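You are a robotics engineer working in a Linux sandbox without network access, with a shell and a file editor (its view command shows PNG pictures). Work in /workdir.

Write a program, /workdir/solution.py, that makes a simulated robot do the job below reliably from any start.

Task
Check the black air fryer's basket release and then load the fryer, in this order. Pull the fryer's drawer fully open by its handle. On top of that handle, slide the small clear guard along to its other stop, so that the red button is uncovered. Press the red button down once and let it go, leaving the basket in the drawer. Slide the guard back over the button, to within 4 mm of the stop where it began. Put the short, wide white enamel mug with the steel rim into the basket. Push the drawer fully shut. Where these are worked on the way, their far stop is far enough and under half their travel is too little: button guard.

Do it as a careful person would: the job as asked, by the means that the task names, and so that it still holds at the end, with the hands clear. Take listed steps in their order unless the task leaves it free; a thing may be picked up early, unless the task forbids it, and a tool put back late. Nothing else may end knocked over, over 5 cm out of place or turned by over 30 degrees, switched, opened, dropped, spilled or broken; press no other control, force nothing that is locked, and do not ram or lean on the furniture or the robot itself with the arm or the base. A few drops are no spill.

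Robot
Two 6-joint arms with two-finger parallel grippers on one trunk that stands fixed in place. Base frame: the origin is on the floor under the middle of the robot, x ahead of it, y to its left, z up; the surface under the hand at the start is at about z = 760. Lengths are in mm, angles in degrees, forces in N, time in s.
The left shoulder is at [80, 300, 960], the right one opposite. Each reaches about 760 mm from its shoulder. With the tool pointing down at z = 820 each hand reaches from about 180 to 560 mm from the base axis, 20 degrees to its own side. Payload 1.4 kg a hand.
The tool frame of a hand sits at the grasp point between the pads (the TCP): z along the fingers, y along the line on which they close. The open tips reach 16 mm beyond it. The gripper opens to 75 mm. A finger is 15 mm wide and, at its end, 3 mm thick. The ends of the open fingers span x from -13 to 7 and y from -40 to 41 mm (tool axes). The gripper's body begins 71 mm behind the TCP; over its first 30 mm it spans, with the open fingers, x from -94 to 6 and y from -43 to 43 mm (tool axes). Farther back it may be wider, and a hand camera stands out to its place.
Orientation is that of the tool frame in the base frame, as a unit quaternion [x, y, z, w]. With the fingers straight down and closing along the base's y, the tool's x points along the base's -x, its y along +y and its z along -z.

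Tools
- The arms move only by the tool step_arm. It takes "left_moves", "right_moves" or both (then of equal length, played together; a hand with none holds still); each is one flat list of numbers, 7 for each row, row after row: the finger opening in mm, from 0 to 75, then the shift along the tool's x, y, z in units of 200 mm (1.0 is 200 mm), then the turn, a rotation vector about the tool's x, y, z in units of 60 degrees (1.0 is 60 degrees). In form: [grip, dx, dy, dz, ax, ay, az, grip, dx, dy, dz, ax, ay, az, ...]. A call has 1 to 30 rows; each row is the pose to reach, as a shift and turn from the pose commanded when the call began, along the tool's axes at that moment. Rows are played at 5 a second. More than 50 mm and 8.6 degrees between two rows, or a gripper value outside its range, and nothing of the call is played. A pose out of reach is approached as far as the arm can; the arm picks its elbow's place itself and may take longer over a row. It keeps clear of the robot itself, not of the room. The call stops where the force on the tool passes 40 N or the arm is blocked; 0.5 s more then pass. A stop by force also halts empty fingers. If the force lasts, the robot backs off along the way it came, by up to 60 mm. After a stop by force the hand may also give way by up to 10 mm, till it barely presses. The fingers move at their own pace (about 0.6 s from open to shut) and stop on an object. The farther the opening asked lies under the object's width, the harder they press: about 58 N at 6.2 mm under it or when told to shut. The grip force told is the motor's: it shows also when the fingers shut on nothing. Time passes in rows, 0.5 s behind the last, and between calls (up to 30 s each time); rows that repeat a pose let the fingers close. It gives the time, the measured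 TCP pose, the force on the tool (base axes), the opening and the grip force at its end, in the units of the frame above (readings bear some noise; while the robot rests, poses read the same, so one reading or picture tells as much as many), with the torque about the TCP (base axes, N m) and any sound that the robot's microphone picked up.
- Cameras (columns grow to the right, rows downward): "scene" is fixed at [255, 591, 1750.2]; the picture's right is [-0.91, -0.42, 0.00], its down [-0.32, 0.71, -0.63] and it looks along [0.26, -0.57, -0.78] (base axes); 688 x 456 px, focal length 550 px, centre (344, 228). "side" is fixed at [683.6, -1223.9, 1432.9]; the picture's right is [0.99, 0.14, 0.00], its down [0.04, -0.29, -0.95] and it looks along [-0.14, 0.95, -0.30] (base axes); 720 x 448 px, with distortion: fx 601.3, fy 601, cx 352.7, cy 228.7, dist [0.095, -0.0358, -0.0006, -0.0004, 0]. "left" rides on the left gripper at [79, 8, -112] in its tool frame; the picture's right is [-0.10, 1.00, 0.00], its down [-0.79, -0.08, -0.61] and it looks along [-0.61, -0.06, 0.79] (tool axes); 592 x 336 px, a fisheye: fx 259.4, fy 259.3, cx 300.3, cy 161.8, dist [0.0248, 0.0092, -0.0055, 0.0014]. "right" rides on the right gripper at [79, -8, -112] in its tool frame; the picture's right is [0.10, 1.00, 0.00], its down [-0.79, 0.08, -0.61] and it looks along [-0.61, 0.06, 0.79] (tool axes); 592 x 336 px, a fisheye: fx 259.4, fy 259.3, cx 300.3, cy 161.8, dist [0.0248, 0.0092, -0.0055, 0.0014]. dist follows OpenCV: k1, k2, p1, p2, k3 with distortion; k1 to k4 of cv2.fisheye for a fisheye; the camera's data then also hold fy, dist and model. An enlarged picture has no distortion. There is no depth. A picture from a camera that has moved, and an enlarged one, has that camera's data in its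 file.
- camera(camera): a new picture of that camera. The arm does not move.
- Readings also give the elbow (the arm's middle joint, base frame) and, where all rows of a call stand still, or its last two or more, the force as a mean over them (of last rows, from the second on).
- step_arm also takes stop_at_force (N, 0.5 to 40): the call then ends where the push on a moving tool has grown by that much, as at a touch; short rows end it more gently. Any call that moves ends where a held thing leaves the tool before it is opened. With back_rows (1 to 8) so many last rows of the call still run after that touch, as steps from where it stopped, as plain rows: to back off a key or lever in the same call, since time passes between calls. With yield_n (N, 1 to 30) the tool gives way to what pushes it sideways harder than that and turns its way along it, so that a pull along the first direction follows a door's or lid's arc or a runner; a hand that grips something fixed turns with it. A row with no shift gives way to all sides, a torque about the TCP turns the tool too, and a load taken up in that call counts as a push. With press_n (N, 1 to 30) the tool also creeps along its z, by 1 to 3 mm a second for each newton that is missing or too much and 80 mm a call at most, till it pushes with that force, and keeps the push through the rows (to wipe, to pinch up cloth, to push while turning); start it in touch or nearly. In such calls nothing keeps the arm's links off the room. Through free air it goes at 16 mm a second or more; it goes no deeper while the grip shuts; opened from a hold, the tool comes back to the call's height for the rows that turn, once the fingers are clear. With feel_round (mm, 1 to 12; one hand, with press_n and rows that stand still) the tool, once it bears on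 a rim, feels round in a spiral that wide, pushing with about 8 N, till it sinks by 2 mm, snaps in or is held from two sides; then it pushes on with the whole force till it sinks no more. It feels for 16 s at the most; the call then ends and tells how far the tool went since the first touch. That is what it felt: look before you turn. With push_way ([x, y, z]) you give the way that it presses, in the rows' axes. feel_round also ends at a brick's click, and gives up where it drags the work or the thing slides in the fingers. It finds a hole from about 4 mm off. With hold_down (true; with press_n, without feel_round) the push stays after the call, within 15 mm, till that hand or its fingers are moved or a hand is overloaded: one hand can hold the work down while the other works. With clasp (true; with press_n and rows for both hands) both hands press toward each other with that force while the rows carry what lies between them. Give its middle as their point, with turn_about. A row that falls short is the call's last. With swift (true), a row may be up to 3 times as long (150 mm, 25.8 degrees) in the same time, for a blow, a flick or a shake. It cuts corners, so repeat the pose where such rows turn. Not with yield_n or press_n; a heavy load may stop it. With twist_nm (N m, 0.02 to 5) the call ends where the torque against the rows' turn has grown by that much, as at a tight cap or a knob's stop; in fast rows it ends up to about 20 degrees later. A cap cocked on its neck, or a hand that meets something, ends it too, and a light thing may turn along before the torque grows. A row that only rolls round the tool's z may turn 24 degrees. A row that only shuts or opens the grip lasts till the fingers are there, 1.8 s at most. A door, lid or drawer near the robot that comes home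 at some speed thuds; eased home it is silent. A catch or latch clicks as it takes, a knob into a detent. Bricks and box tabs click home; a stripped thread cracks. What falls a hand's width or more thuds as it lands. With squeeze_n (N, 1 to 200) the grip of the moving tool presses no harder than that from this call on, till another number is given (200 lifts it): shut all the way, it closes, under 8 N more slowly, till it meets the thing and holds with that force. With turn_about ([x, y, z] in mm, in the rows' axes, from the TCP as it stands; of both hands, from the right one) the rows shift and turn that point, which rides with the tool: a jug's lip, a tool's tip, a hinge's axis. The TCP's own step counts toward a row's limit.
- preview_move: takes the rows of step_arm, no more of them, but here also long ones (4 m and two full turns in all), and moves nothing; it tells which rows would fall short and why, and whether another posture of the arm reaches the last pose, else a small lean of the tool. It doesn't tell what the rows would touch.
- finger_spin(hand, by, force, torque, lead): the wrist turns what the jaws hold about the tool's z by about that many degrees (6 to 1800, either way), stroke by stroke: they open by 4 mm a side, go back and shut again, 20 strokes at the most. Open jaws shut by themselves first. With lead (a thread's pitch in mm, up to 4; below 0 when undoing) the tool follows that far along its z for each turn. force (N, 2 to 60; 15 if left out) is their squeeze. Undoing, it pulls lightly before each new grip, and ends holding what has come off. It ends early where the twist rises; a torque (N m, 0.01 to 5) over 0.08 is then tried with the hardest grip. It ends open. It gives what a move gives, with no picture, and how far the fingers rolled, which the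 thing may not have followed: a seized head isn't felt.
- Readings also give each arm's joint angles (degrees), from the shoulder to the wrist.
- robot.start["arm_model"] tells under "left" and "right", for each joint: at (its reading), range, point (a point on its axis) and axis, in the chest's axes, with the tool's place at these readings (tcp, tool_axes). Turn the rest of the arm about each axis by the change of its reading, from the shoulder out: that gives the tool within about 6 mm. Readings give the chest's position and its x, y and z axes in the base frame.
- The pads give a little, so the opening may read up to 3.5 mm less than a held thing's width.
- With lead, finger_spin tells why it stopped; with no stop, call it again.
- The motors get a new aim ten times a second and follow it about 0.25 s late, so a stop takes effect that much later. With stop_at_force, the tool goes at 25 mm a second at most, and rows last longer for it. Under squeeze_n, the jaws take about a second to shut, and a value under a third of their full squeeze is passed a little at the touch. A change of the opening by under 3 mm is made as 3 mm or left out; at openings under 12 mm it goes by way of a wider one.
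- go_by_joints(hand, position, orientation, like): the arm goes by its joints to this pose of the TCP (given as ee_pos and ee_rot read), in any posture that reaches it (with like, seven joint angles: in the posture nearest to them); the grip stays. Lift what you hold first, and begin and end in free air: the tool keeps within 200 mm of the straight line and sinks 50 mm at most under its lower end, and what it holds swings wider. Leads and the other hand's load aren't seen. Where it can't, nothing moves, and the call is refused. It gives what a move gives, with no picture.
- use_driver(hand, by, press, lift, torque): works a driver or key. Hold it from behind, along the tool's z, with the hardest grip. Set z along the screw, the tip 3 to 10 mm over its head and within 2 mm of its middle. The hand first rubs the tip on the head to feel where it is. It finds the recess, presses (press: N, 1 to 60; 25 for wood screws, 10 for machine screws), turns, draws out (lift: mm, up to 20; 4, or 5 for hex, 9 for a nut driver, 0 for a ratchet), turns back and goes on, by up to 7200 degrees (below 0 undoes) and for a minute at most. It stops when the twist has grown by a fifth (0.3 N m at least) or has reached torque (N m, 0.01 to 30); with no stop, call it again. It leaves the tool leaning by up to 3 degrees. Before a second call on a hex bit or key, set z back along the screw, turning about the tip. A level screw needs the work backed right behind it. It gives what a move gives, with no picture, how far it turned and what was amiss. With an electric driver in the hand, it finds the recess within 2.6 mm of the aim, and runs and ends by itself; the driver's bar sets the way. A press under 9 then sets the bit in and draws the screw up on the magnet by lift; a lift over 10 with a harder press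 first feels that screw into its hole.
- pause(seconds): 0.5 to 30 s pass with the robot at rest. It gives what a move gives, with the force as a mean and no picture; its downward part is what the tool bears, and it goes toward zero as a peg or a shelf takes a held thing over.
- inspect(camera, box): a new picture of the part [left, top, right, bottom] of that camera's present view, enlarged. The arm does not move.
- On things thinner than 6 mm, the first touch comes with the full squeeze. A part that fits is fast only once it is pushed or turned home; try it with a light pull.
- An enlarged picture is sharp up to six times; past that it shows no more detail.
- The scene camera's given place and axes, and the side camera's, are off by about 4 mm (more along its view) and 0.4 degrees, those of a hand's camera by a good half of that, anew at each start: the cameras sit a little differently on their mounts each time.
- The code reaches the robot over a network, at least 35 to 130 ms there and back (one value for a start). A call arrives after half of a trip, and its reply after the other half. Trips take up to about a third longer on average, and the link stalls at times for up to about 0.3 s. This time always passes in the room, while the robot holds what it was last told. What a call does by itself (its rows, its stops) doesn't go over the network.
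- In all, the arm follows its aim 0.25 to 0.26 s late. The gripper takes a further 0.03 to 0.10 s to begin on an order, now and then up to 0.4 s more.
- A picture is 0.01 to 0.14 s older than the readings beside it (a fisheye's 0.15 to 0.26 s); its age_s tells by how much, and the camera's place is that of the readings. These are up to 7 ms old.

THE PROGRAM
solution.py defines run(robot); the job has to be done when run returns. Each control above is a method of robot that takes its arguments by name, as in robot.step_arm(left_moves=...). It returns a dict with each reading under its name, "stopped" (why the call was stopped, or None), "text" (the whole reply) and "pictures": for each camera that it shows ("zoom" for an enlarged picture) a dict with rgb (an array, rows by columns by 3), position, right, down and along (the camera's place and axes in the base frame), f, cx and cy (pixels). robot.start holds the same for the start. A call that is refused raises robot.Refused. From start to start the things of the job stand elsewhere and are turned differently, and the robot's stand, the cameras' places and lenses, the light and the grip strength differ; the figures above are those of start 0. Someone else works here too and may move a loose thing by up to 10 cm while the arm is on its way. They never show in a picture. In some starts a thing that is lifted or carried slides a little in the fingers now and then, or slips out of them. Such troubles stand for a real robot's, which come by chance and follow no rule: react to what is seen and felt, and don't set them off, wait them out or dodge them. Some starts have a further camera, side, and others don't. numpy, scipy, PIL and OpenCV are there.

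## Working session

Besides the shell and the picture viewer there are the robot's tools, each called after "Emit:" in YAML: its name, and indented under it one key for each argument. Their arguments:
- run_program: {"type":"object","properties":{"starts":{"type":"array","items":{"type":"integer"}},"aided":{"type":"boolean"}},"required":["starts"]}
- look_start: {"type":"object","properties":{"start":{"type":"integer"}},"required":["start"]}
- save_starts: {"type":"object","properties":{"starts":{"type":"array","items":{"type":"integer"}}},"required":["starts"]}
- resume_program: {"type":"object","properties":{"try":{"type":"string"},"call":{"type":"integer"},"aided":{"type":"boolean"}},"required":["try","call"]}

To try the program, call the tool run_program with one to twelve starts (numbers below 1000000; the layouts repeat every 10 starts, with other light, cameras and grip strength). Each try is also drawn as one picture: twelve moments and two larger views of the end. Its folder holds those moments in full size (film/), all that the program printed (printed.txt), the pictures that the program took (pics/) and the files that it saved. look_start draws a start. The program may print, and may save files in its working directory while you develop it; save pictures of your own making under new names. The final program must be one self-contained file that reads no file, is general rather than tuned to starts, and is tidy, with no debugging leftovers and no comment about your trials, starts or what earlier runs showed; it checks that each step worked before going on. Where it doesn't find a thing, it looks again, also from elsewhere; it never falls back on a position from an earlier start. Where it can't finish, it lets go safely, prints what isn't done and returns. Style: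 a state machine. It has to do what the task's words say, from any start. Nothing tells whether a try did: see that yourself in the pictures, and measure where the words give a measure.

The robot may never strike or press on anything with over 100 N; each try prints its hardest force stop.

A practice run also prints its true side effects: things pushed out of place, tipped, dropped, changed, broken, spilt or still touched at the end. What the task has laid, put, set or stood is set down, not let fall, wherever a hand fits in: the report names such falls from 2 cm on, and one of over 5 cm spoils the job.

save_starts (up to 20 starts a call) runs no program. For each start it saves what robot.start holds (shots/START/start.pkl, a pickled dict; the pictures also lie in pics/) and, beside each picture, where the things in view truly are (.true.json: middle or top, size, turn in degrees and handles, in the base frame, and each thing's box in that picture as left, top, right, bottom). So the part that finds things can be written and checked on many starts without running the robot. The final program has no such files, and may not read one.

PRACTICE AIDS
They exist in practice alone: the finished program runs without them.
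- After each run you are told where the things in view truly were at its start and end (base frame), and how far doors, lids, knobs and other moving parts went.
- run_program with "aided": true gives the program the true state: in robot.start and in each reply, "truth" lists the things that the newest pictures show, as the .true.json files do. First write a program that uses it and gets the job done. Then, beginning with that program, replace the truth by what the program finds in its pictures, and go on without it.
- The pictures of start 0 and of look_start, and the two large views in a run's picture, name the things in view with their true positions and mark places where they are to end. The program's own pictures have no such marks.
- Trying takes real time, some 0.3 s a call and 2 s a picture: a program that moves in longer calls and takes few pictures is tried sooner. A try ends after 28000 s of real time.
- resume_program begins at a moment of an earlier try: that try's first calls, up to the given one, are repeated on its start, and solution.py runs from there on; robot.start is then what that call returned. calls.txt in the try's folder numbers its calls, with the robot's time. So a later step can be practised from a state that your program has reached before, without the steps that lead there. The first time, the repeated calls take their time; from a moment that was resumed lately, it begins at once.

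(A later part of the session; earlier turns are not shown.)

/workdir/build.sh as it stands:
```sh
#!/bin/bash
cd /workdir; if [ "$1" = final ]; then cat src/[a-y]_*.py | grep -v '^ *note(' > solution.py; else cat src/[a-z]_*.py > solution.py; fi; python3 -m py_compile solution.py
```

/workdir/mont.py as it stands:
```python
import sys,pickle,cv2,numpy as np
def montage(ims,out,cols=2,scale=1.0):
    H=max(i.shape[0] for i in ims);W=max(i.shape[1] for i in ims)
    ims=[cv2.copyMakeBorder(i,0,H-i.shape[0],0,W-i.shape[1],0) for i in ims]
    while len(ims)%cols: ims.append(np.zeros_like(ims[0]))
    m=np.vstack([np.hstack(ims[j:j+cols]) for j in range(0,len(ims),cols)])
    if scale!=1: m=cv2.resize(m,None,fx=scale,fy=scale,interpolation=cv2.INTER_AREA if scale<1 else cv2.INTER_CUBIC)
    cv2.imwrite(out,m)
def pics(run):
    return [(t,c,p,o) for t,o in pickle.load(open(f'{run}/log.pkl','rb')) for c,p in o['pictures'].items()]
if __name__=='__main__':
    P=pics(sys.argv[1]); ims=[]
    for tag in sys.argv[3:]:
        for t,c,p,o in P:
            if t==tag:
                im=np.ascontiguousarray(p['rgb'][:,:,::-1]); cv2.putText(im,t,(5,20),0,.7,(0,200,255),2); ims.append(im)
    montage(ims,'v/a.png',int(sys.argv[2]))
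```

```bash
cd /workdir && cat src/f_plan.py src/z_dev.py
```

```text
# ---------------------------------------------------------------- planning

# Poses of the hands in the handle's axes.
HANDLE_GRASP = Pose([-38, 0, -56], tool_axes(0, 60))
HANDLE_PROP = Pose([-42.5, 5, -75], tool_axes(-90, 80, -13))
SIDE_VIEW = Pose([-25, 70, 75], tool_axes(-90, 66))
GRIP_VIEW = Pose([-48, 68, -38], tool_axes(-90, 80))
OVER_BUTTON = tool_axes(0, 30)

LIFTS = np.arange(30, 211, 30)
RIM_OPENING = 44.0


def tip_at(u, w, v=0.0):
    """The right hand's pose with its fingertips at a place over the handle."""
    return Pose([u, v, w] - OVER_BUTTON @ FINGERTIP, OVER_BUTTON)


def hand_balls(opening):
    """The hand as balls in its own axes: x, y, z and a radius."""
    finger = [(0, 12, 2, 4), (-3, 0, 3, 5), (2, -15, 5, 5), (-16, -15, 4, 5), (1, -35, 8, 7), (-30, -35, 6, 6),
              (0, -55, 12, 8), (-30, -55, 12, 8), (-55, -55, 10, 8), (-72, -57, 10, 8), (-90, -58, 10, 8)]
    balls = [(x, s * (opening / 2 + out), z, r) for s in (-1, 1) for x, z, out, r in finger]
    balls += [(x, y, z, 11) for x in (-4, -30, -58, -84) for y in (-33, -11, 11, 33) for z in (-80, -92)]
    balls += [(-44, 0, z, 31) for z in (-115, -145, -175, -205)]
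    balls += [(x, 0, -125, 8) for x in (0, 20, 40, 60)] + [(88, 0, -123, 22)]
    return np.array(balls, float)


def mug_balls():
    """The mug as balls, from the middle of its rim, with x towards its handle."""
    wall = [(*36 * way[:2], z, 5.5) for way in circle(np.arange(0, 360, 30.0)) for z in (-4, -38, -71)]
    handle = [(56, 0, -14, 7), (64, 0, -24, 7), (64, 0, -42, 7), (54, 0, -56, 7)]
    return np.array(wall + handle + [(0, 0, -38, 38)], float)


def placed(pose, balls):
    return np.c_[pose.world(balls[:, :3]), balls[:, 3]]


def laden_balls(held):
    """The hand and the mug that it holds; held is the mug's pose in the hand's axes."""
    return np.vstack([hand_balls(4.0), placed(held, mug_balls())])


def beyond(a, b):
    """Signed distance to the region where both a and b are negative."""
    return np.hypot(np.maximum(a, 0), np.maximum(b, 0)) + np.minimum(np.maximum(a, b), 0)


def fryer_gap(fryer, drawn, poses, balls):
    """The least gap between balls that ride along some poses and the fryer with its drawer drawn out."""
    balls = np.vstack([placed(pose, balls) for pose in poses])
    u, v, w = (fryer.local(balls[:, :3]) + [drawn, 0, 0]).T
    r, angle = np.hypot(u - BASKET_U, v), np.abs(np.arctan2(v, BASKET_U - u))
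    inner = np.interp(w, [BASKET_FLOOR_W, BASKET_RIM_W], [88, 95])
    gaps = [beyond(np.maximum(inner - r, r - 107), w - BASKET_RIM_W),
            beyond(np.maximum(np.abs(r - 121.5) - 21.5, (angle - np.radians(56)) * r), w + 7),
            beyond(np.maximum(np.abs(u) - 22, np.abs(v) - 21), np.abs(w + 11) - 18),
            beyond(np.maximum(np.abs(u + 36) - 20, np.abs(v) - 19), np.abs(w + 53) - 43),
            beyond(np.hypot(u - BODY_U - drawn, v) - 95, w - 65) - 47]
    return float((np.min(gaps, axis=0) - balls[:, 3]).min())


def mug_gap(mug, poses, balls):
    """The least gap between balls that ride along some poses and a mug that stands on the table."""
    balls = np.vstack([placed(pose, balls) for pose in poses])
    d = balls[:, :3] - mug.p
    return float((beyond(np.hypot(d[:, 0], d[:, 1]) - 72, d[:, 2]) - balls[:, 3]).min())


def line(start, end):
    return [blend(start, end, share) for share in np.linspace(0, 1, int(apart(start, end)[0] / 20) + 2)]


def backed_off(grasp):
    """The pose from which the hand looks at the mug before it closes in."""
    return grasp.moved(15 * UP - 75 * grasp.R[:, 2])


def rim_grasps(arm, fryer, drawn, mug, leans):
    """Poses that pinch the mug's rim away from its handle and can be got at, the handiest first."""
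    bearing = heading(mug.p - arm.linkage.base)
    options = []
    for lean, skew, side in product(leans, range(-60, 61, 10), (-1, 1)):
        axes = tool_axes(bearing + skew, lean)
        outward = side * axes[:, 1]
        from_handle = abs(wrap(heading(outward) - heading(mug.R[:, 0])))
        if from_handle > 45:
            cost = abs(skew) / 10 + max(0, 70 - from_handle) / 5
            options.append((cost, Pose(mug.p + (MUG_RADIUS - 0.7) * outward - GRASP_DEPTH * UP, axes)))
    for _, grasp in sorted(options, key=lambda option: option[0]):
        view = backed_off(grasp)
        if arm.reaches(grasp.moved(8 * circle(bearing) + 20 * UP)) and arm.reaches(view):
            way = line(arm.aloft(view), view) + line(view, grasp)
            if fryer_gap(fryer, drawn, way, hand_balls(RIM_OPENING)) > 25:
                yield grasp


def upward(arm, pose, held, heights):
    """Poses that raise the held mug straight up, leaning forward no more than the arm needs; or None."""
    poses, least = [], 0
    forward = unit((pose.R[:, 2] - pose.R[:, 0]) * [1, 1, 0])
    for height in heights:
        raised = pose.moved(height * UP)
        middle = (raised @ held).world([0, 0, -MUG_HEIGHT / 2])
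        for least in range(least, 41, 4):
            spin = turn(least * np.cross(forward, UP))
            leaning = Pose(middle + spin @ (raised.p - middle), spin @ raised.R)
            if arm.reaches(leaning.moved(6 * forward)):
                poses.append(leaning)
                break
        else:
            return None
    return poses


def plan_loading(arm, fryer, held):
    """The least gap on the way up from where the held mug stands best in the basket, and that way."""
    balls, hand = laden_balls(held), held.inverse()
    bottom = fryer.world([BASKET_U - DRAWER_TRAVEL, 0, BASKET_FLOOR_W + MUG_HEIGHT])
    straight = heading(bottom - arm.linkage.base) - heading(hand.R[:, 2] - hand.R[:, 0])
    options = []
    for skew in range(-45, 46, 5):
        upright = Pose(bottom, turn([0, 0, straight + skew])) @ hand
        poses = [upright.moved(fryer.R @ [u, v, 0]) for u, v in product(range(-24, 25, 4), repeat=2)]
        options.append(max(((fryer_gap(fryer, DRAWER_TRAVEL, [pose], balls), pose) for pose in poses),
                           key=lambda option: option[0]))
    best = -np.inf, None
    for gap, pose in sorted(options, key=lambda option: -option[0]):
        way = gap > best[0] and upward(arm, pose, held, np.arange(0, 176, 25))
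        if way and apart(way[0], pose)[1] < 5:
            best = max(best, (fryer_gap(fryer, DRAWER_TRAVEL, way, balls), way), key=lambda option: option[0])
    return best


def loading_grasp(arm, fryer, mug):
    """The best grasp for taking a mug to the open basket, or None."""
    best = 8, None
    for grasp in islice(rim_grasps(arm, fryer, DRAWER_TRAVEL, mug, (22, 28)), 10):
        held = grasp.inverse() @ mug
        way = upward(arm, grasp, held, LIFTS)
        if way and fryer_gap(fryer, DRAWER_TRAVEL, way, laden_balls(held)) > 15:
            gap, _ = plan_loading(arm, fryer, held)
            if gap > best[0] + 1:
                best = gap, grasp
    return best[1]


def in_the_way(fryer, mug):
    """Whether the drawer, or a hand that works on it, would come too near a mug."""
    handles = [fryer.moved(-drawn * fryer.R[:, 0]) for drawn in np.arange(0, DRAWER_TRAVEL + 46, 20)]
    hands = [handle @ HANDLE_GRASP for handle in handles]
    hands += [fryer @ HANDLE_PROP.moved([-DRAWER_TRAVEL, v, 0]) for v in (0, 30, 60)]
    return (mug_gap(mug, hands, hand_balls(60)) < 18
            or min(fryer_gap(fryer, drawn, [mug], mug_balls()) for drawn in np.linspace(0, DRAWER_TRAVEL, 12)) < 15)


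def plan_move(right, left, fryer, drawn, mug, crowding):
    """The right hand's grasp on the mug and its pose at a free spot where the mug stands better, or None."""
    spots = [mug.p + [x, y, 0] for x, y in product(range(-300, 301, 20), repeat=2) if np.hypot(x, y) > 25]
    spots = [spot for spot in spots if np.linalg.norm((spot - left.linkage.base)[:2]) < 540
             and crowding(spot[None]) < 0.05
             and fryer_gap(fryer, DRAWER_TRAVEL, [Pose(spot, mug.R)], np.array([[0, 0, -30, 90.0]])) > 0
             and not in_the_way(fryer, Pose(spot, mug.R))]
    spots.sort(key=lambda spot: np.linalg.norm(spot - mug.p) + 150 * (crowding(np.linspace(mug.p, spot, 12)) > 0.1))
    grasps = list(islice(rim_grasps(right, fryer, drawn, mug, (8, 20)), 12))
    for spot in spots[:40:4]:
        for grasp in grasps:
            goal = grasp.moved(spot - mug.p)
            way = line(grasp, goal) + line(goal, backed_off(goal)) + line(backed_off(goal), goal.moved(200 * UP))
            if (right.reaches(goal.moved(30 * UP)) and right.reaches(backed_off(goal))
                    and fryer_gap(fryer, drawn, way, hand_balls(RIM_OPENING)) > 25
                    and fryer_gap(fryer, drawn, line(mug, Pose(spot, mug.R)), mug_balls() + [0, 0, 15, 0]) > 12):
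                if loading_grasp(left, fryer, Pose(spot, mug.R)):
                    return grasp, goal
                break
    return None

import pickle, io, contextlib, traceback, sys
LOG=[]; OUT=[]; LAST={}
def fmt(x):
    if isinstance(x,(tuple,list)): return '('+' '.join(fmt(y) for y in x)+')'
    if isinstance(x,np.ndarray): return np.array2string(x,precision=1,suppress_small=True,max_line_width=200)
    if isinstance(x,(float,np.floating)): return f'{x:.2f}'
    return str(x)
def note(*a):
    T=LAST.get('T',{}); st=''
    if T: st=' || '+' '.join(str(T.get(k,{}).get('now')) for k in('air fryer drawer','button guard','basket release button'))+' '+str(T.get('basket release button',{}).get('centre'))+' '+str([T.get('enamel mug',{}).get(k) for k in('centre','tilt')])
    OUT.append(f'{len(LOG):3d} '+' '.join(fmt(x) for x in a)+(st if st!=LAST.get('st') else '')); LAST['st']=st
def things(o):
    t=o.get('truth') or []
    return {x['name']:x for x in (t if isinstance(t,list) else t['things'])}
def truemug(o):
    t=things(o)['enamel mug']; R=turn([0,0,t['yaw']]); return Pose(np.r_[t['centre'][:2],RIM_Z]-14.5*R[:,0],R)
def boxat(p,X,r):
    h=r*scale_at(p,X); H,W=p['rgb'].shape[:2]; c=np.clip(project(p,X),h,[W-h,H-h]); return np.r_[c-h,c+h].astype(int).tolist()
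class Spy:
    def __init__(s,r): s._r=r; s.start=r.start; s.Refused=r.Refused; LOG.append(('start',dict(r.start)))
    def __getattr__(s,n):
        f=getattr(s._r,n)
        def g(**k):
            o=f(**k); fr=sys._getframe(1); names=[]
            while fr: names.append(fr.f_code.co_name); fr=fr.f_back
            d=dict(o); d['args']=k; d['stack']=names[:7]; LOG.append((str(len(LOG)),d))
            LAST.setdefault('T',{}).update(things(o))
            if o.get('stopped'): note('STOP',o['stopped'])
            for l in o['text'].split('\n'):
                if 'sound' in l.lower() or 'heard' in l.lower(): note('SOUND',l[:150])
            return o
        return g
_run=run
def run(robot):
    try: _run(Spy(robot))
    except Exception:
        OUT.append(traceback.format_exc()); print(traceback.format_exc()[-400:])
    finally:
        open('out.txt','w').write('\n'.join(OUT)+'\n'); pickle.dump(LOG,open('log.pkl','wb'))
```

```bash
cd /workdir && cat src/b_handle.py src/c_find.py src/d_mug.py; cat dv.py; cat show.py
```

```text
# ---------------------------------------------------------------- seeing the handle

BRIGHT, RED, DARK = range(3)


def edge(start, end, outward, count, radius=0.0, layer=BRIGHT):
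    """Samples on a straight edge that is brighter, redder or darker on its inner side.

    A sample holds its place, its direction, the way outward, the radius by
    which the edge is rounded, and the layer in which it shows.
    """
    places = np.linspace(start, end, count)
    rest = np.r_[unit(np.subtract(end, start)), outward, radius, layer]
    return np.c_[places, np.tile(rest, (count, 1))]


def handle_edges():
    """The edges of the button, its frame and the chrome strip, in the fryer's axes."""
    edges = [edge([-17.65, -13, -4.2], [-17.65, 13, -4.2], [-1, 0, -0.5], 12, 0.6),
             edge([-24.7, -11, -8.1], [-24.7, 11, -8.1], [1, 0, 1], 12)]
    for s in (-1, 1):
        edges += [edge([-11, 18 * s, -4.2], [2, 18 * s, -4.2], [0, s, 0], 8, 0.6),
                  edge([-25.7, 14.2 * s, -8.9], [-30.6, 14.2 * s, -14.9], [0, s, 0], 5),
                  edge([-31.6, 14.2 * s, -16.5], [-36.5, 14.2 * s, -26.6], [0, s, 0], 5)]
    return np.vstack(edges)


def button_edges():
    sides = [edge([-4, 9.5 * s, -2], [4, 9.5 * s, -2], [0, s, 0.3], 6, 2.0, RED) for s in (-1, 1)]
    return np.vstack(sides + [edge([5.6, -7, -2], [5.6, 7, -2], [1, 0, 1], 10, 2.0, RED)])


def grip_edges():
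    """The outline of the handle's black grip as it shows from the fryer's left."""
    outer = [(-30.5, -19), (-35, -28), (-43.3, -50), (-49.3, -70), (-53.3, -92)]
    inner = [(-19.7, -32), (-28.3, -50), (-33.7, -70), (-37.8, -92)]
    edges = [edge([a[0], 16, a[1]], [b[0], 16, b[1]], [s, 0, 0], 6, layer=DARK)
             for s, line in ((-1, outer), (1, inner)) for a, b in zip(line, line[1:])]
    return np.vstack(edges + [edge([-51, 16, -95.5], [-41, 16, -95.5], [0, 0, -1], 8, layer=DARK),
                              edge([-16, 19, -29], [-4, 19, -29], [0, 0, -1], 8, layer=DARK)])


def catch_edges():
    """The edges of the pale plate that holds the basket's rim."""
    sides = [edge([53, 10.5 * s, -11], [61, 10.5 * s, -11], [0, s, 0], 5) for s in (-1, 1)]
    return np.vstack(sides + [edge([63.3, -9, -11], [63.3, 9, -11], [1, 0, 1], 10)])


def basket_edges():
    """The outer edge of the basket's rim, with the black gap round it, about the rim's own middle."""
    angles = np.arange(0, 360, 3.0)
    outward = circle(angles)
    return np.c_[BASKET_RADIUS * outward, circle(angles + 90), outward, np.zeros((len(angles), 2))]


def in_view(pic, edges, pose, balls):
    """Those edge samples that lie in the picture and behind none of the balls."""
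    places = pose.world(edges[:, :3])
    ways = places - pic["position"]
    ways /= np.linalg.norm(ways, axis=1, keepdims=True)
    passing = np.linalg.norm(np.cross(ways[:, None], balls[:, :3] - pic["position"]), axis=2)
    return edges[inside(pic, project(pic, places), 10) & (passing > balls[:, 3] + 6).all(1)]


def edge_layers(pic):
    rgb = cv2.GaussianBlur(pic["rgb"].astype(np.float32), (0, 0), 0.8)
    light = rgb.mean(2)
    return light, 1.5 * np.clip(rgb[..., 0] - rgb[..., 1:].mean(2), 0, 65), -np.minimum(light, np.median(light))


def lay(pic, edges, pose):
    """Where the edge samples show in a picture, and their outward normals there."""
    places = pose.world(edges[:, :3])
    at = project(pic, places)
    along = project(pic, places + edges[:, 3:6] @ pose.R.T) - at
    outward = project(pic, places + edges[:, 6:9] @ pose.R.T) - at
    normals = along[:, ::-1] * [1, -1] / (np.linalg.norm(along, axis=1, keepdims=True) + 1e-9)
    normals *= np.sign((normals * outward).sum(1, keepdims=True))
    return at + normals * edges[:, 9:10] * scale_at(pic, pose.p), normals


def layered(layers, edges, pixels):
    """The value at each sample's pixels, in that sample's layer."""
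    values = np.zeros(pixels.shape[:-1])
    for index, layer in enumerate(layers):
        values[edges[:, 10] == index] = sample(layer, pixels[edges[:, 10] == index])
    return values


def search_edges(pic, edges, pose, slack):
    """The pose near the given one, up to slack mm across the view, at which most edges show, and their share."""
    scale = scale_at(pic, pose.p)
    stride = max(1.0, 0.09 * slack * scale)
    smooth = [cv2.GaussianBlur(layer, (0, 0), stride) for layer in edge_layers(pic)]
    steps = np.arange(-slack * scale, slack * scale + 0.1, stride)
    shifts = np.stack(np.meshgrid(steps, steps), -1).reshape(-1, 2)
    view = pose.p - pic["position"]
    best = -np.inf, pose
    for depth in np.arange(0.88, 1.13, 0.03):
        for roll in (-6, -3, 0, 3, 6):
            tried = Pose(pic["position"] + depth * view, turn(roll * unit(view)) @ pose.R)
            at, normals = lay(pic, edges, tried)
            pixels, across = at[:, None] + shifts, stride * normals[:, None]
            drop = layered(smooth, edges, pixels - across) - layered(smooth, edges, pixels + across)
            scores = np.tanh(drop / 20).sum(0) - 0.3 * abs(roll) - 20 * abs(depth - 1)
            if scores.max() > best[0]:
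                way = ray(pic, project(pic, tried.p) + shifts[scores.argmax()])
                best = scores.max(), Pose(pic["position"] + way * depth * np.linalg.norm(view), tried.R)
    return best[1], best[0] / len(edges)


def search_level(pic, edges, pose, slack):
    """The pose moved by up to slack mm on the level, and a little up or down, to where most edges show."""
    scale = scale_at(pic, pose.p)
    light = grey(pic, 0.7 * scale)
    steps = np.arange(-slack, slack + 0.1, 1.5)
    shifts = np.stack(np.meshgrid(steps, steps, np.arange(-9, 10, 3)), -1).reshape(-1, 3)
    at = project(pic, pose.world(edges[:, :3]) + shifts[:, None])
    across = scale * lay(pic, edges, pose)[1]
    scores = np.tanh((sample(light, at - across) - sample(light, at + across)) / 12).mean(1)
    return pose.moved(shifts[(scores - np.abs(shifts[:, 2]) / 200).argmax()])


def fit_edges(pic, edges, pose, sway=3.0):
    """The pose close to the given one at which the edges fit the picture, and the share of them that does."""
    layers = edge_layers(pic)
    axes = pose.R
    for reach in (8, 5, 3):
        found, trust = steepest(lambda pixels: layered(layers, edges, pixels), *lay(pic, edges, pose), reach)

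        def misses(x):
            at, normals = lay(pic, edges, pose.nudged(x))
            return ((at - found) * normals).sum(1)

        def cost(x):
            return np.r_[softened(trust * misses(x), reach / 3), turn_of(axes.T @ pose.nudged(x).R) / sway]

        x = least_squares(cost, np.zeros(6)).x
        share = np.mean(trust * (np.abs(misses(x)) < 1.5))
        pose = pose.nudged(x)
    return pose, share


def onto_button(pic, pose, within):
    """The pose moved across the view onto the red patch that looks most like the button."""
    scale = scale_at(pic, pose.p)
    middle = pose.world([0, 0, -2.5])
    expected = project(pic, middle)
    spots = [(np.linalg.norm(at - expected) / scale + 8 * abs(np.log(area / (200 * scale ** 2))), at)
             for at, area in red_spots(pic) if 25 < area / scale ** 2 < 700]
    spots = [spot for spot in spots if np.linalg.norm(spot[1] - expected) < within * scale]
    if not spots:
        return None
    way = ray(pic, min(spots, key=lambda spot: spot[0])[1])
    return pose.moved(pic["position"] + way * np.linalg.norm(middle - pic["position"]) - middle)


GuardLook = namedtuple("GuardLook", "slid edge haze")


def guard_sight(pic, handle):
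    """Where the guard's rear edge shows near its shut stop, how plainly, and the haze at its open one."""
    light = np.log(cv2.GaussianBlur(pic["rgb"][..., 1:].astype(np.float32).mean(2), (0, 0), 1.0) + 10)

    def along(us):
        places = np.stack(np.broadcast_arrays(us[:, None], np.linspace(-9, 9, 19), 3.5), -1)
        return sample(light, project(pic, handle.world(places)))

    slid = np.arange(-2.0, 4.6, 0.25)
    steps = np.median(along(10.25 - slid) - along(11.75 - slid), axis=1)
    return GuardLook(slid[steps.argmax()], steps.max(), np.median(along(np.array([-31.0, -30.0, -29.0]))))


def button_depth(pic, handle):
    """How far the button is down, from where its red ends on both sides of the fingers."""
    red = redness(pic)
    depths = np.arange(-1.0, 6.1, 0.25)
    far = np.vstack([edge([5.6, 4 * s, -2], [5.6, 9 * s, -2], [1, 0, 1], 6, 2.0, RED) for s in (-1, 1)])
    scores = []
    for depth in depths:
        at, normals = lay(pic, far, handle.nudged([0, 0, -depth, 0, 0, 0]))
        scores.append(np.sum(np.clip(sample(red, at - 3 * normals), 0, 50) - np.clip(sample(red, at + 3 * normals), 0, 50)))
    return depths[np.argmax(scores)]


def find_fingertip(pic, tip):
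    """The pixel at the end of a dark finger near its expected place, or None."""
    scale = scale_at(pic, tip)
    half = int(9 * scale)
    left, top = np.maximum(project(pic, tip).astype(int) - half, 0)
    patch = grey(pic)[top:top + 2 * half, left:left + 2 * half]
    dark, pale = np.percentile(patch, [2, 70])
    _, parts, stats, _ = cv2.connectedComponentsWithStats((patch < (dark + pale) / 2).astype(np.uint8))
    if pale < 1.8 * dark or len(stats) < 2:
        return None
    rows, columns = np.nonzero(parts == 1 + stats[1:, cv2.CC_STAT_AREA].argmax())
    end = rows < rows.min() + 1.5 * scale
    if rows.min() < 2 or np.ptp(columns[end]) > 6 * scale:
        return None
    return np.array([left + columns[end].mean() + 0.5, top + rows.min()])

# ---------------------------------------------------------------- finding the fryer

def body_points():
    """Points on the fryer's egg-shaped body, in its own axes."""
    profile = PchipInterpolator([-190, -170, -135, -85, -25, 25, 65, 90, 105],
                                [96, 122, 138, 142.7, 141.3, 130.4, 111.5, 79.6, 32.6])
    ring = circle(np.arange(0, 360, 8.0)) * [1, 0.94, 0]
    return np.vstack([[BODY_U, 0, w] + profile(w) * ring for w in np.linspace(-190, 105, 28)])


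def find_fryer(pic):
    """The button's pose, from a red patch with the black body behind it, or None."""
    dark = -40 * np.log(grey(pic) + 15)
    body, normals = body_points(), circle(np.arange(0, 360, 5.0))[:, :2]

    def outline(x):
        pixels = project(pic, Pose([x[0], x[1], BUTTON_Z], turn([0, 0, x[2]])).world(body))
        return pixels[(pixels @ normals.T).argmax(0)]

    def score(x):
        at = outline(x)
        found, trust = steepest(lambda pixels: sample(dark, pixels), at, normals, 4)
        return np.mean(trust * inside(pic, at) * np.exp(-((found - at) ** 2).sum(1) / 8))

    guesses = []
    for pixel, area in red_spots(pic):
        x, y, z = at_height(pic, pixel, BUTTON_Z - 1.5)
        if 250 < x < 900 and abs(y) < 600 and 25 < area / scale_at(pic, [x, y, z]) ** 2 < 800:
            guesses += [np.array([x, y, yaw]) for yaw in np.arange(-80, 81, 2.0)]
    if not guesses:
        return None
    guess = best = max(guesses, key=score)
    for reach in (5, 3):
        at = outline(best)
        found, trust = steepest(lambda pixels: sample(dark, pixels), at, normals, reach)
        trust *= inside(pic, at)
        best = least_squares(lambda x: np.r_[trust * ((outline(x) - found) * normals).sum(1), x[:2] - guess[:2]],
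                             best, loss="soft_l1").x
    return Pose([best[0], best[1], BUTTON_Z], turn([0, 0, best[2]])) if score(best) > 0.22 else None

# ---------------------------------------------------------------- finding the mug

def thin_darkness(pic, scale):
    """How much darker each pixel is than both its sides, for lines as thin as the steel rim."""
    light = np.log(grey(pic, max(0.5, 0.5 * scale)) + 10)
    size = 2 * int(max(2, 3.5 * scale)) + 1
    return cv2.morphologyEx(light, cv2.MORPH_BLACKHAT, cv2.getStructuringElement(cv2.MORPH_ELLIPSE, (size, size)))


def plan_view(pic, image, xs, ys, z):
    """An image of the camera's, laid onto a level plane; rows go with x and columns with y."""
    places = np.stack(np.broadcast_arrays(xs[:, None], ys[None], float(z)), -1)
    pixels = project(pic, places)
    return (sample(image, pixels) * inside(pic, pixels)).astype(np.float32)


def find_rims(pic, middle, half):
    """Places of dark, mug-sized rings on a pale ground within a square, with scores, the best first."""
    cell, margin = 1.5, 60
    xs, ys = (np.arange(m - half - margin, m + half + margin, cell) for m in middle[:2])
    lines = plan_view(pic, thin_darkness(pic, scale_at(pic, [*middle[:2], RIM_Z])), xs, ys, RIM_Z)
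    light = plan_view(pic, grey(pic), xs, ys, RIM_Z)
    pale = cv2.blur((light > 0.4 * np.percentile(light, 80)).astype(np.float32), (3, 3))
    lines = np.tanh(lines / 0.15)
    rim = cv2.dilate(lines, np.ones((3, 3)))
    edge = int(margin / cell)

    def ring(image, radius):
        offsets = np.round(circle(np.arange(0, 360, 7.5))[:, :2] * radius / cell).astype(int) + edge
        return np.array([image[i:i + len(xs) - 2 * edge, j:j + len(ys) - 2 * edge] for i, j in offsets])

    beside = np.maximum(ring(lines, MUG_RADIUS - 10), ring(lines, MUG_RADIUS + 10))
    clean = np.minimum(ring(pale, MUG_RADIUS - 10), ring(pale, MUG_RADIUS + 10))
    scores = cv2.GaussianBlur(((ring(rim, MUG_RADIUS) - beside) * clean).mean(0), (0, 0), 0.8)
    found = []
    for _ in range(3):
        i, j = np.unravel_index(scores.argmax(), scores.shape)
        found.append((float(scores[i, j]), np.array([xs[i + edge], ys[j + edge], RIM_Z])))
        scores[max(0, i - 30):i + 30, max(0, j - 30):j + 30] = -1
    return found


def fit_rim(pic, rim, pinch=np.zeros(3)):
    """The rim's pose near a guess, and the share of the rim that shows.

    pinch is the line along which fingers hold the mug, if any: it can only slide and pivot across that.
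    """
    scale, light = scale_at(pic, rim.p), grey(pic)
    levels = (75 * np.log(light / 9 + 1)).astype(np.uint8)
    glint = cv2.absdiff(levels, cv2.medianBlur(levels, 2 * int(4.5 * scale) + 1))
    steel = cv2.GaussianBlur(np.tanh(glint / np.float32(14)), (0, 0), 0.8 * scale)
    pale = cv2.erode((light > 0.3 * np.percentile(light, 85)).astype(np.float32), np.ones((int(3 * scale) + 1,) * 2))
    ring, start = circle(np.arange(0, 360, 4.0)), rim

    def outline(pose):
        at = project(pic, pose.world(MUG_RADIUS * ring))
        along = np.roll(at, 1, 0) - np.roll(at, -1, 0)
        normals = along[:, ::-1] * [1, -1] / np.linalg.norm(along, axis=1, keepdims=True)
        return at, normals * np.sign(((at - at.mean(0)) * normals).sum())

    for reach in (9, 6, 3.5, 2):
        at, normals = outline(rim)
        steps = np.linspace(-reach, reach, 41) * scale
        pixels, aside = at[:, None] + steps[:, None] * normals[:, None], 4 * scale * normals[:, None]
        values = (sample(steel, pixels) - sample(steel, pixels - aside)) * sample(pale, pixels - aside)
        found = at + steps[values.argmax(1), None] * normals
        trust = np.clip(values.max(1) / 0.4, 0, 1) * inside(pic, found)

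        def misses(x):
            at, normals = outline(rim.nudged(np.r_[x, 0]))
            return ((at - found) * normals).sum(1) / scale

        def cost(x):
            pose = rim.nudged(np.r_[x, 0])
            shift, lean = pose.p - start.p, np.degrees(pose.R[:, 2] - start.R[:, 2])
            return np.r_[trust * softened(misses(x), reach / 4), lean / 5, shift / 50, 4 * shift @ pinch, lean @ pinch]

        x = least_squares(cost, np.zeros(5)).x
        share = np.mean(trust * (np.abs(misses(x)) < 1.0))
        rim = rim.nudged(np.r_[x, 0])
    return rim, share


YAWS = np.arange(0, 360, 5.0)


def handle_scores(pic, rim):
    """For each of YAWS, how plainly the picture shows the mug's handle pointing that way."""
    scale = scale_at(pic, rim.p)
    light = np.log(grey(pic, max(0.8, 0.4 * scale)) + 10)
    pale = cv2.erode((light > np.percentile(light, 80) - 1.1).astype(np.float32), np.ones((int(5 * scale) + 1,) * 2))
    r, z = PchipInterpolator(np.linspace(0, 1, 8), [(45, -9), (52, -8), (60, -11), (66, -19), (68, -30), (65, -41),
                                                    (57, -51), (46, -58)])(np.linspace(0, 1, 20)).T
    straps = np.array([np.c_[r, np.full_like(r, v), z] for v in (-5.5, 5.5)])
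    scores = []
    for yaw in YAWS:
        places = rim.nudged([0, 0, 0, 0, 0, yaw]).world(straps)
        at = project(pic, places)
        along = np.gradient(at, axis=1)
        normals = along[..., ::-1] * [1, -1] / (np.linalg.norm(along, axis=-1, keepdims=True) + 1e-9)
        values = sample(light, at[..., None, :] + np.arange(-2.5, 2.6, 0.5)[:, None] * scale * normals[..., None, :])
        strength = np.abs(np.diff(values[..., 2:] - values[..., :-2], axis=-1)).max(-1)
        sight = rim.local(places[..., None, :] + np.arange(0, 160, 4.0)[:, None] * unit(pic["position"] - rim.p))
        hidden = ((np.hypot(sight[..., 0], sight[..., 1]) < 44) & (sight[..., 2] < 4)).any(-1)
        scores.append(np.sum((np.tanh(strength / 0.03) - 0.45) * ~hidden * sample(pale, at) * inside(pic, at)))
    return gaussian_filter1d(scores, 1.0, mode="wrap")


def is_decided(votes):
    """Whether the scores for the handle single out one way."""
    elsewhere = np.abs(wrap(YAWS - YAWS[votes.argmax()])) > 30
    return votes.max() > max(votes[elsewhere].max(), 0) + 6


def clutter(pic, mug):
    """A function that tells the sharpest edge on the table round some places, leaving out the mug's own."""
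    cell = 3.0
    xs, ys = (np.arange(m - 450, m + 450, cell) for m in mug.p[:2])
    own = np.zeros(pic["rgb"].shape[:2], np.float32)
    ring = circle(np.arange(0, 360, 20.0)) * [66, 58, 0] + [12, 0, 0]
    outline = project(pic, mug.world(np.vstack([ring + 6 * UP, ring - MUG_HEIGHT * UP])))
    cv2.fillConvexPoly(own, cv2.convexHull(outline.astype(np.int32)), 1)
    light = cv2.GaussianBlur(np.log(plan_view(pic, grey(pic), xs, ys, TABLE) + 10), (0, 0), 1.0)
    sharp = np.hypot(*np.gradient(light)) + (light < np.percentile(light[light > 3], 80) - 0.7)
    sharp *= 1 - plan_view(pic, own, xs, ys, TABLE)
    near = cv2.dilate(sharp, cv2.getStructuringElement(cv2.MORPH_ELLIPSE, (49, 49)))
    return lambda places: map_coordinates(near, ((places[:, :2] - [xs[0], ys[0]]) / cell).T, order=0, cval=1).max()


def pale_area(pic, middle, radius):
    """How many square mm of a level disc look pale."""
    cell = 2.0
    xs, ys = (np.arange(m - radius, m + radius, cell) for m in middle[:2])
    light = grey(pic)
    pale = plan_view(pic, light, xs, ys, middle[2]) > 0.45 * np.percentile(light, 95)
    return cell ** 2 * np.sum(pale & (np.hypot(xs[:, None] - middle[0], ys - middle[1]) < radius))
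import glob,pickle,sys,json,time
for _f in sorted(glob.glob('/workdir/src/[a-y]_*.py')): exec(compile(open(_f).read(),_f,'exec'))
from mont import montage,pics
np.set_printoptions(precision=2,suppress=True,linewidth=200)
F35=turn([0,0,35])
BTN=[[629,69],[629,119],[629,169],[579,119],[579,119],[579,69],[579,119],[629,119],[579,119],[629,169]]
MUGS=[(286,-230,-27),(459,-97,42),(281,-230,-98),(331,-221,35),(354,-318,98),(380,-175,117),(343,-131,21),(409,-181,-108),(243,-164,146),(392,-163,-159)]
def mugtrue(i):
    x,y,a=MUGS[i%10]; a=np.radians(a); return np.array([x-14.5*np.cos(a),y-14.5*np.sin(a)])
def starts():
    for i in sorted(int(d.split('/')[-1]) for d in glob.glob('/workdir/shots/*')):
        yield i,pickle.load(open(f'/workdir/shots/{i}/start.pkl','rb'))
def bgr(p): return np.ascontiguousarray(p['rgb'][:,:,::-1]).copy()
def dots(im,px,c=(0,255,0),r=1):
    for q in np.atleast_2d(px):
        if np.all(np.abs(q)<1e4): cv2.circle(im,(int(q[0]),int(q[1])),r,c,-1)
    return im
def label(im,t): cv2.putText(im,str(t),(5,20),0,.6,(0,200,255),2); return im
def log(run): return [o for t,o in pickle.load(open(glob.glob(f'/workdir/runs/{run}*')[0]+'/log.pkl','rb'))]
def pic_of(L,k): return list(L[k]['pictures'].values())[0]
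def reading(L,k,h):
    while h+'_ee_pos' not in L[k]: k-=1
    return Pose(L[k][h+'_ee_pos'],Rotation.from_quat(L[k][h+'_ee_rot']).as_matrix())
def rectify(p,o,a,b,ra,rb,s,grid=10,gain=1):
    A,B=np.meshgrid(np.arange(ra[0],ra[1],1/s),np.arange(rb[1],rb[0],-1/s))
    uv=project(p,o+A[...,None]*a+B[...,None]*b).astype(np.float32)-.5
    im=cv2.remap(bgr(p),uv[...,0],uv[...,1],cv2.INTER_CUBIC); im=(255*(im/255.)**(1/gain)).astype(np.uint8)
    for x in range(int(np.ceil(ra[0]/grid))*grid,int(ra[1]),grid):
        px=int((x-ra[0])*s); im[:,px]=im[:,px]*.6+np.array([0,100,0]); cv2.putText(im,str(x),(px+1,10),0,.35,(0,255,255),1)
    for y in range(int(np.ceil(rb[0]/grid))*grid,int(rb[1]),grid):
        py=min(int((rb[1]-y)*s),im.shape[0]-1); im[py]=im[py]*.6+np.array([0,100,0]); cv2.putText(im,str(y),(1,py-1),0,.35,(0,255,255),1)
    return im
from dv import *
run=sys.argv[1]; run=glob.glob(f'runs/{run}*')[0]
L=pickle.load(open(run+'/log.pkl','rb'))
if len(sys.argv)==2:
    print(' '.join(f"{t}:{o['args'].get('camera','')[:2]}/{o['stack'][1]}" for t,o in L[1:] if o.get('pictures')))
else:
    ims=[label(bgr(list(L[int(k)][1]['pictures'].values())[0]),k) for k in sys.argv[4:]]
    montage(ims,'v/a.png',int(sys.argv[2]),float(sys.argv[3]))
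```

```bash
cd /workdir && ./build.sh && ls runs && df -h . | tail -1
```

```text
002_start0
002_start10
002_start3
003_start3
004_start3
005_start3
006_start2
006_start5
010_start6
011_start6
011_start8
012_start6
013_start6
014_start6
/dev/vda        252G  2.4G   79G   3% /
```

Emit:
run_program:
  starts: [6,1,4]
  aided: true

```text
start 6: the program ran to its end; ended at 342 s after 291 calls; force stops 0; side effects: none; picture: runs/015_start6/film.png
truly, at the start (base frame, mm): air fryer drawer middle [646.0, 165.0, 864.0], slid to 0.0 (shut 0.0, open 235.0); button guard middle [578.0, 118.0, 956.0], slid to 0.0 (shut 0.0, open 22.0); basket release button middle [579.0, 119.0, 950.0], slid to -0.0 (shut 0.0, open 5.0); enamel mug middle [343.0, -131.0, 799.0], turned 21.0 degrees; butcher paper sheet middle [540.0, -366.0, 760.0], its own corners [[522.0, -217.0, 760.0], [420.0, -456.0, 761.0], [559.0, -515.0, 761.0], [660.0, -276.0, 760.0]], 100% lying open; tape dispenser middle [584.0, 438.0, 801.0], turned 43.0 degrees; tape drum middle [597.0, 450.0, 825.0], turned to -0.0 degrees (shut 0.0, open 360.0); narrow heat tape roll middle [595.0, 453.0, 824.0], turned 43.0 degrees; tumbler lid middle [542.0, -62.0, 768.0], turned -70.0 degrees; seam tape middle [675.0, -185.0, 806.0], turned -55.0 degrees; air fryer timer dial middle [633.0, 156.0, 1045.0], turned to 0.0 degrees (shut 0.0, open 300.0); fryer basket middle [710.0, 210.0, 866.0], turned -145.0 degrees; steel tumbler middle [689.0, -131.0, 802.0], turned -63.0 degrees; air fryer middle [713.0, 212.0, 912.0], turned -145.0 degrees; tumbler transfer paper middle [695.0, -133.0, 806.0], its own corners [[634.0, -183.0, 838.0], [650.0, -201.0, 806.0], [781.0, -128.0, 812.0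], [763.0, -106.0, 839.0]], 30% lying open; air fryer temperature dial middle [677.0, 185.0, 1066.0], turned to 0.0 degrees (shut 0.0, open 240.0)
truly, at the end (base frame, mm): air fryer drawer middle [646.0, 165.0, 864.0], slid to 0.0 (shut 0.0, open 235.0); button guard middle [578.0, 118.0, 956.0], slid to 0.0 (shut 0.0, open 22.0); basket release button middle [579.0, 119.0, 950.0], slid to -0.0 (shut 0.0, open 5.0); enamel mug middle [694.0, 204.0, 847.0], turned 41.0 degrees; air fryer basket top [706.0, 209.0, 807.0], turned -144.0 degrees; air fryer timer dial middle [633.0, 156.0, 1045.0], turned to 0.0 degrees (shut 0.0, open 300.0); tape drum middle [597.0, 450.0, 825.0], turned to -0.0 degrees (shut 0.0, open 360.0); narrow heat tape roll middle [595.0, 453.0, 824.0], turned 43.0 degrees; basket catch middle [619.0, 147.0, 941.0], slid to -0.0 (shut 0.0, open 12.0); air fryer temperature dial middle [677.0, 185.0, 1066.0], turned to 0.0 degrees (shut 0.0, open 240.0); oven glove middle [292.0, 621.0, 774.0], turned -86.0 degrees; butcher paper sheet middle [540.0, -366.0, 760.0], its own corners [[522.0, -217.0, 760.0], [420.0, -456.0, 761.0], [559.0, -515.0, 761.0], [660.0, -276.0, 760.0]], 100% lying open; air fryer middle [712.0, 211.0, 912.0], turned -145.0 degrees; trivet middle [580.0, -620.0, 769.0], turned -85.0 degrees; fryer basket middle [706.0, 209.0, 866.0], turned -144.0 degrees
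truly, parts that move: air fryer drawer slides from 0 (shut) to 235 (open) mm: 0 at the start, 0 to 235 on the way, 0 at the end; button guard slides from 0 (shut) to 22 (open) mm: 0 at the start, 0 to 22 on the way, 0 at the end; basket release button slides from 0 (shut) to 5 (open) mm: -0 at the start, -0 to 5 on the way, -0 at the end; tape drum turns from 0 (shut) to 360 (open) degrees: -0 at the start, -0 to -0 on the way, -0 at the end; air fryer timer dial turns from 0 (shut) to 300 (open) degrees: 0 at the start, 0 to 0 on the way, 0 at the end; air fryer temperature dial turns from 0 (shut) to 240 (open) degrees: 0 at the start, 0 to 0 on the way, 0 at the end; green silicone wrap hasp turns from 0 (shut) to -80 (open) degrees: 128 at the start, 128 to 128 on the way, 128 at the end; basket catch slides from 0 (shut) to 12 (open) mm: -0 at the start, -0 to 12.5 on the way, -0 at the end
solution.py:312: RuntimeWarning: Mean of empty slice.
  scores = np.tanh((sample(light, at - across) - sample(light, at + across)) / 12).mean(1)
  ret = um.true_divide(
  return _methods._mean(a, axis=axis, dtype=dtype,
  ret = ret.dtype.type(ret / rcount)

start 1: the program ran to its end; ended at 393 s after 354 calls; force stops 0; side effects: none; picture: runs/015_start1/film.png
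truly, at the start (base frame, mm): air fryer drawer middle [696.0, 165.0, 864.0], slid to 0.0 (shut 0.0, open 235.0); button guard middle [628.0, 118.0, 956.0], slid to 0.0 (shut 0.0, open 22.0); basket release button middle [629.0, 119.0, 950.0], slid to -0.0 (shut 0.0, open 5.0); enamel mug middle [459.0, -97.0, 799.0], turned 42.0 degrees; butcher paper sheet middle [590.0, -366.0, 760.0], its own corners [[572.0, -217.0, 760.0], [470.0, -456.0, 761.0], [609.0, -515.0, 761.0], [710.0, -276.0, 760.0]], 100% lying open; tape dispenser middle [634.0, 438.0, 801.0], turned 43.0 degrees; narrow heat tape roll middle [645.0, 453.0, 824.0], turned 43.0 degrees; tape drum middle [647.0, 450.0, 825.0], turned to -0.0 degrees (shut 0.0, open 360.0); tumbler lid middle [592.0, -62.0, 768.0], turned -70.0 degrees; oven glove middle [342.0, 621.0, 774.0], turned -86.0 degrees; seam tape middle [725.0, -185.0, 806.0], turned -55.0 degrees; air fryer timer dial middle [683.0, 156.0, 1045.0], turned to 0.0 degrees (shut 0.0, open 300.0); steel tumbler middle [739.0, -131.0, 802.0], turned -63.0 degrees; tumbler transfer paper middle [745.0, -133.0, 806.0], its own corners [[684.0, -183.0, 838.0], [700.0, -201.0, 806.0], [831.0, -128.0, 812.0], [813.0, -106.0, 839.0]], 30% lying open; air fryer middle [763.0, 212.0, 912.0], turned -145.0 degrees; air fryer temperature dial middle [727.0, 185.0, 1066.0], turned to 0.0 degrees (shut 0.0, open 240.0)
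truly, at the end (base frame, mm): air fryer drawer middle [696.0, 165.0, 864.0], slid to 0.0 (shut 0.0, open 235.0); button guard middle [627.0, 117.0, 956.0], slid to 0.4 (shut 0.0, open 22.0); basket release button middle [629.0, 118.0, 950.0], slid to -0.0 (shut 0.0, open 5.0); enamel mug middle [745.0, 189.0, 847.0], turned 45.0 degrees; air fryer basket top [756.0, 208.0, 807.0], turned -145.0 degrees; oven glove middle [342.0, 621.0, 774.0], turned -86.0 degrees; narrow heat tape roll middle [645.0, 453.0, 824.0], turned 43.0 degrees; tape drum middle [647.0, 450.0, 825.0], turned to -0.0 degrees (shut 0.0, open 360.0); air fryer timer dial middle [683.0, 156.0, 1045.0], turned to 0.0 degrees (shut 0.0, open 300.0); basket catch middle [669.0, 146.0, 941.0], slid to -0.0 (shut 0.0, open 12.0); tape dispenser middle [634.0, 438.0, 801.0], turned 43.0 degrees; air fryer temperature dial middle [727.0, 185.0, 1066.0], turned to 0.0 degrees (shut 0.0, open 240.0)
truly, parts that move: air fryer drawer slides from 0 (shut) to 235 (open) mm: 0 at the start, 0 to 235 on the way, 0 at the end; button guard slides from 0 (shut) to 22 (open) mm: 0 at the start, 0 to 22 on the way, 0.4 at the end; basket release button slides from 0 (shut) to 5 (open) mm: -0 at the start, -0 to 5 on the way, -0 at the end; tape drum turns from 0 (shut) to 360 (open) degrees: -0 at the start, -0 to -0 on the way, -0 at the end; air fryer timer dial turns from 0 (shut) to 300 (open) degrees: 0 at the start, 0 to 0 on the way, 0 at the end; air fryer temperature dial turns from 0 (shut) to 240 (open) degrees: 0 at the start, 0 to 0 on the way, 0 at the end; green silicone wrap hasp turns from 0 (shut) to -80 (open) degrees: 128 at the start, 128 to 128 on the way, 128 at the end; basket catch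 slides from 0 (shut) to 12 (open) mm: -0 at the start, -0 to 12.5 on the way, -0 at the end
solution.py:312: RuntimeWarning: Mean of empty slice.
  scores = np.tanh((sample(light, at - across) - sample(light, at + across)) / 12).mean(1)
  ret = um.true_divide(
  return _methods._mean(a, axis=axis, dtype=dtype,
  ret = ret.dtype.type(ret / rcount)

start 4: the program ran to its end; ended at 372 s after 322 calls; force stops 0; side effects: none; picture: runs/015_start4/film.png
truly, at the start (base frame, mm): air fryer drawer middle [646.0, 165.0, 864.0], slid to 0.0 (shut 0.0, open 235.0); button guard middle [578.0, 118.0, 956.0], slid to 0.0 (shut 0.0, open 22.0); basket release button middle [579.0, 119.0, 950.0], slid to -0.0 (shut 0.0, open 5.0); enamel mug middle [354.0, -318.0, 799.0], turned 98.0 degrees; butcher paper sheet middle [540.0, -366.0, 760.0], its own corners [[522.0, -217.0, 760.0], [420.0, -456.0, 761.0], [559.0, -515.0, 761.0], [660.0, -276.0, 760.0]], 100% lying open; tape dispenser middle [584.0, 438.0, 801.0], turned 43.0 degrees; tape drum middle [597.0, 450.0, 825.0], turned to -0.0 degrees (shut 0.0, open 360.0); narrow heat tape roll middle [595.0, 453.0, 824.0], turned 43.0 degrees; tumbler lid middle [542.0, -62.0, 768.0], turned -70.0 degrees; seam tape middle [675.0, -185.0, 806.0], turned -55.0 degrees; air fryer timer dial middle [633.0, 156.0, 1045.0], turned to 0.0 degrees (shut 0.0, open 300.0); fryer basket middle [710.0, 210.0, 866.0], turned -145.0 degrees; steel tumbler middle [689.0, -131.0, 802.0], turned -63.0 degrees; air fryer middle [713.0, 212.0, 912.0], turned -145.0 degrees; tumbler transfer paper middle [695.0, -133.0, 806.0], its own corners [[634.0, -183.0, 838.0], [650.0, -201.0, 806.0], [781.0, -128.0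, 812.0], [763.0, -106.0, 839.0]], 30% lying open; green silicone wrap hook bar middle [725.0, -266.0, 764.0], turned 95.0 degrees
truly, at the end (base frame, mm): air fryer drawer middle [646.0, 165.0, 864.0], slid to 0.0 (shut 0.0, open 235.0); button guard middle [578.0, 118.0, 956.0], slid to 0.0 (shut 0.0, open 22.0); basket release button middle [579.0, 119.0, 950.0], slid to -0.0 (shut 0.0, open 5.0); enamel mug middle [665.0, 195.0, 847.0], turned 98.0 degrees; air fryer basket top [706.0, 208.0, 807.0], turned -145.0 degrees; air fryer timer dial middle [633.0, 156.0, 1045.0], turned to 0.0 degrees (shut 0.0, open 300.0); tape drum middle [597.0, 450.0, 825.0], turned to -0.0 degrees (shut 0.0, open 360.0); narrow heat tape roll middle [595.0, 453.0, 824.0], turned 43.0 degrees; basket catch middle [619.0, 147.0, 941.0], slid to -0.0 (shut 0.0, open 12.0); tape dispenser middle [584.0, 438.0, 801.0], turned 43.0 degrees; air fryer temperature dial middle [677.0, 185.0, 1066.0], turned to 0.0 degrees (shut 0.0, open 240.0); oven glove middle [292.0, 621.0, 774.0], turned -86.0 degrees; butcher paper sheet middle [540.0, -366.0, 760.0], its own corners [[522.0, -217.0, 760.0], [420.0, -456.0, 761.0], [559.0, -515.0, 761.0], [660.0, -276.0, 760.0]], 100% lying open; air fryer middle [712.0, 212.0, 912.0], turned -145.0 degrees; trivet middle [580.0, -620.0, 769.0], turned -85.0 degrees; fryer basket middle [706.0, 208.0, 866.0], turned -145.0 degrees
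truly, parts that move: air fryer drawer slides from 0 (shut) to 235 (open) mm: 0 at the start, 0 to 235 on the way, 0 at the end; button guard slides from 0 (shut) to 22 (open) mm: 0 at the start, 0 to 22 on the way, 0 at the end; basket release button slides from 0 (shut) to 5 (open) mm: -0 at the start, -0 to 5 on the way, -0 at the end; tape drum turns from 0 (shut) to 360 (open) degrees: -0 at the start, -0 to -0 on the way, -0 at the end; air fryer timer dial turns from 0 (shut) to 300 (open) degrees: 0 at the start, 0 to 0 on the way, 0 at the end; air fryer temperature dial turns from 0 (shut) to 240 (open) degrees: 0 at the start, 0 to 0 on the way, 0 at the end; green silicone wrap hasp turns from 0 (shut) to -80 (open) degrees: 128 at the start, 128 to 128 on the way, 128 at the end; basket catch slides from 0 (shut) to 12 (open) mm: -0 at the start, -0 to 12.5 on the way, -0 at the end
solution.py:312: RuntimeWarning: Mean of empty slice.
  scores = np.tanh((sample(light, at - across) - sample(light, at + across)) / 12).mean(1)
  ret = um.true_divide(
  return _methods._mean(a, axis=axis, dtype=dtype,
  ret = ret.dtype.type(ret / rcount)
```

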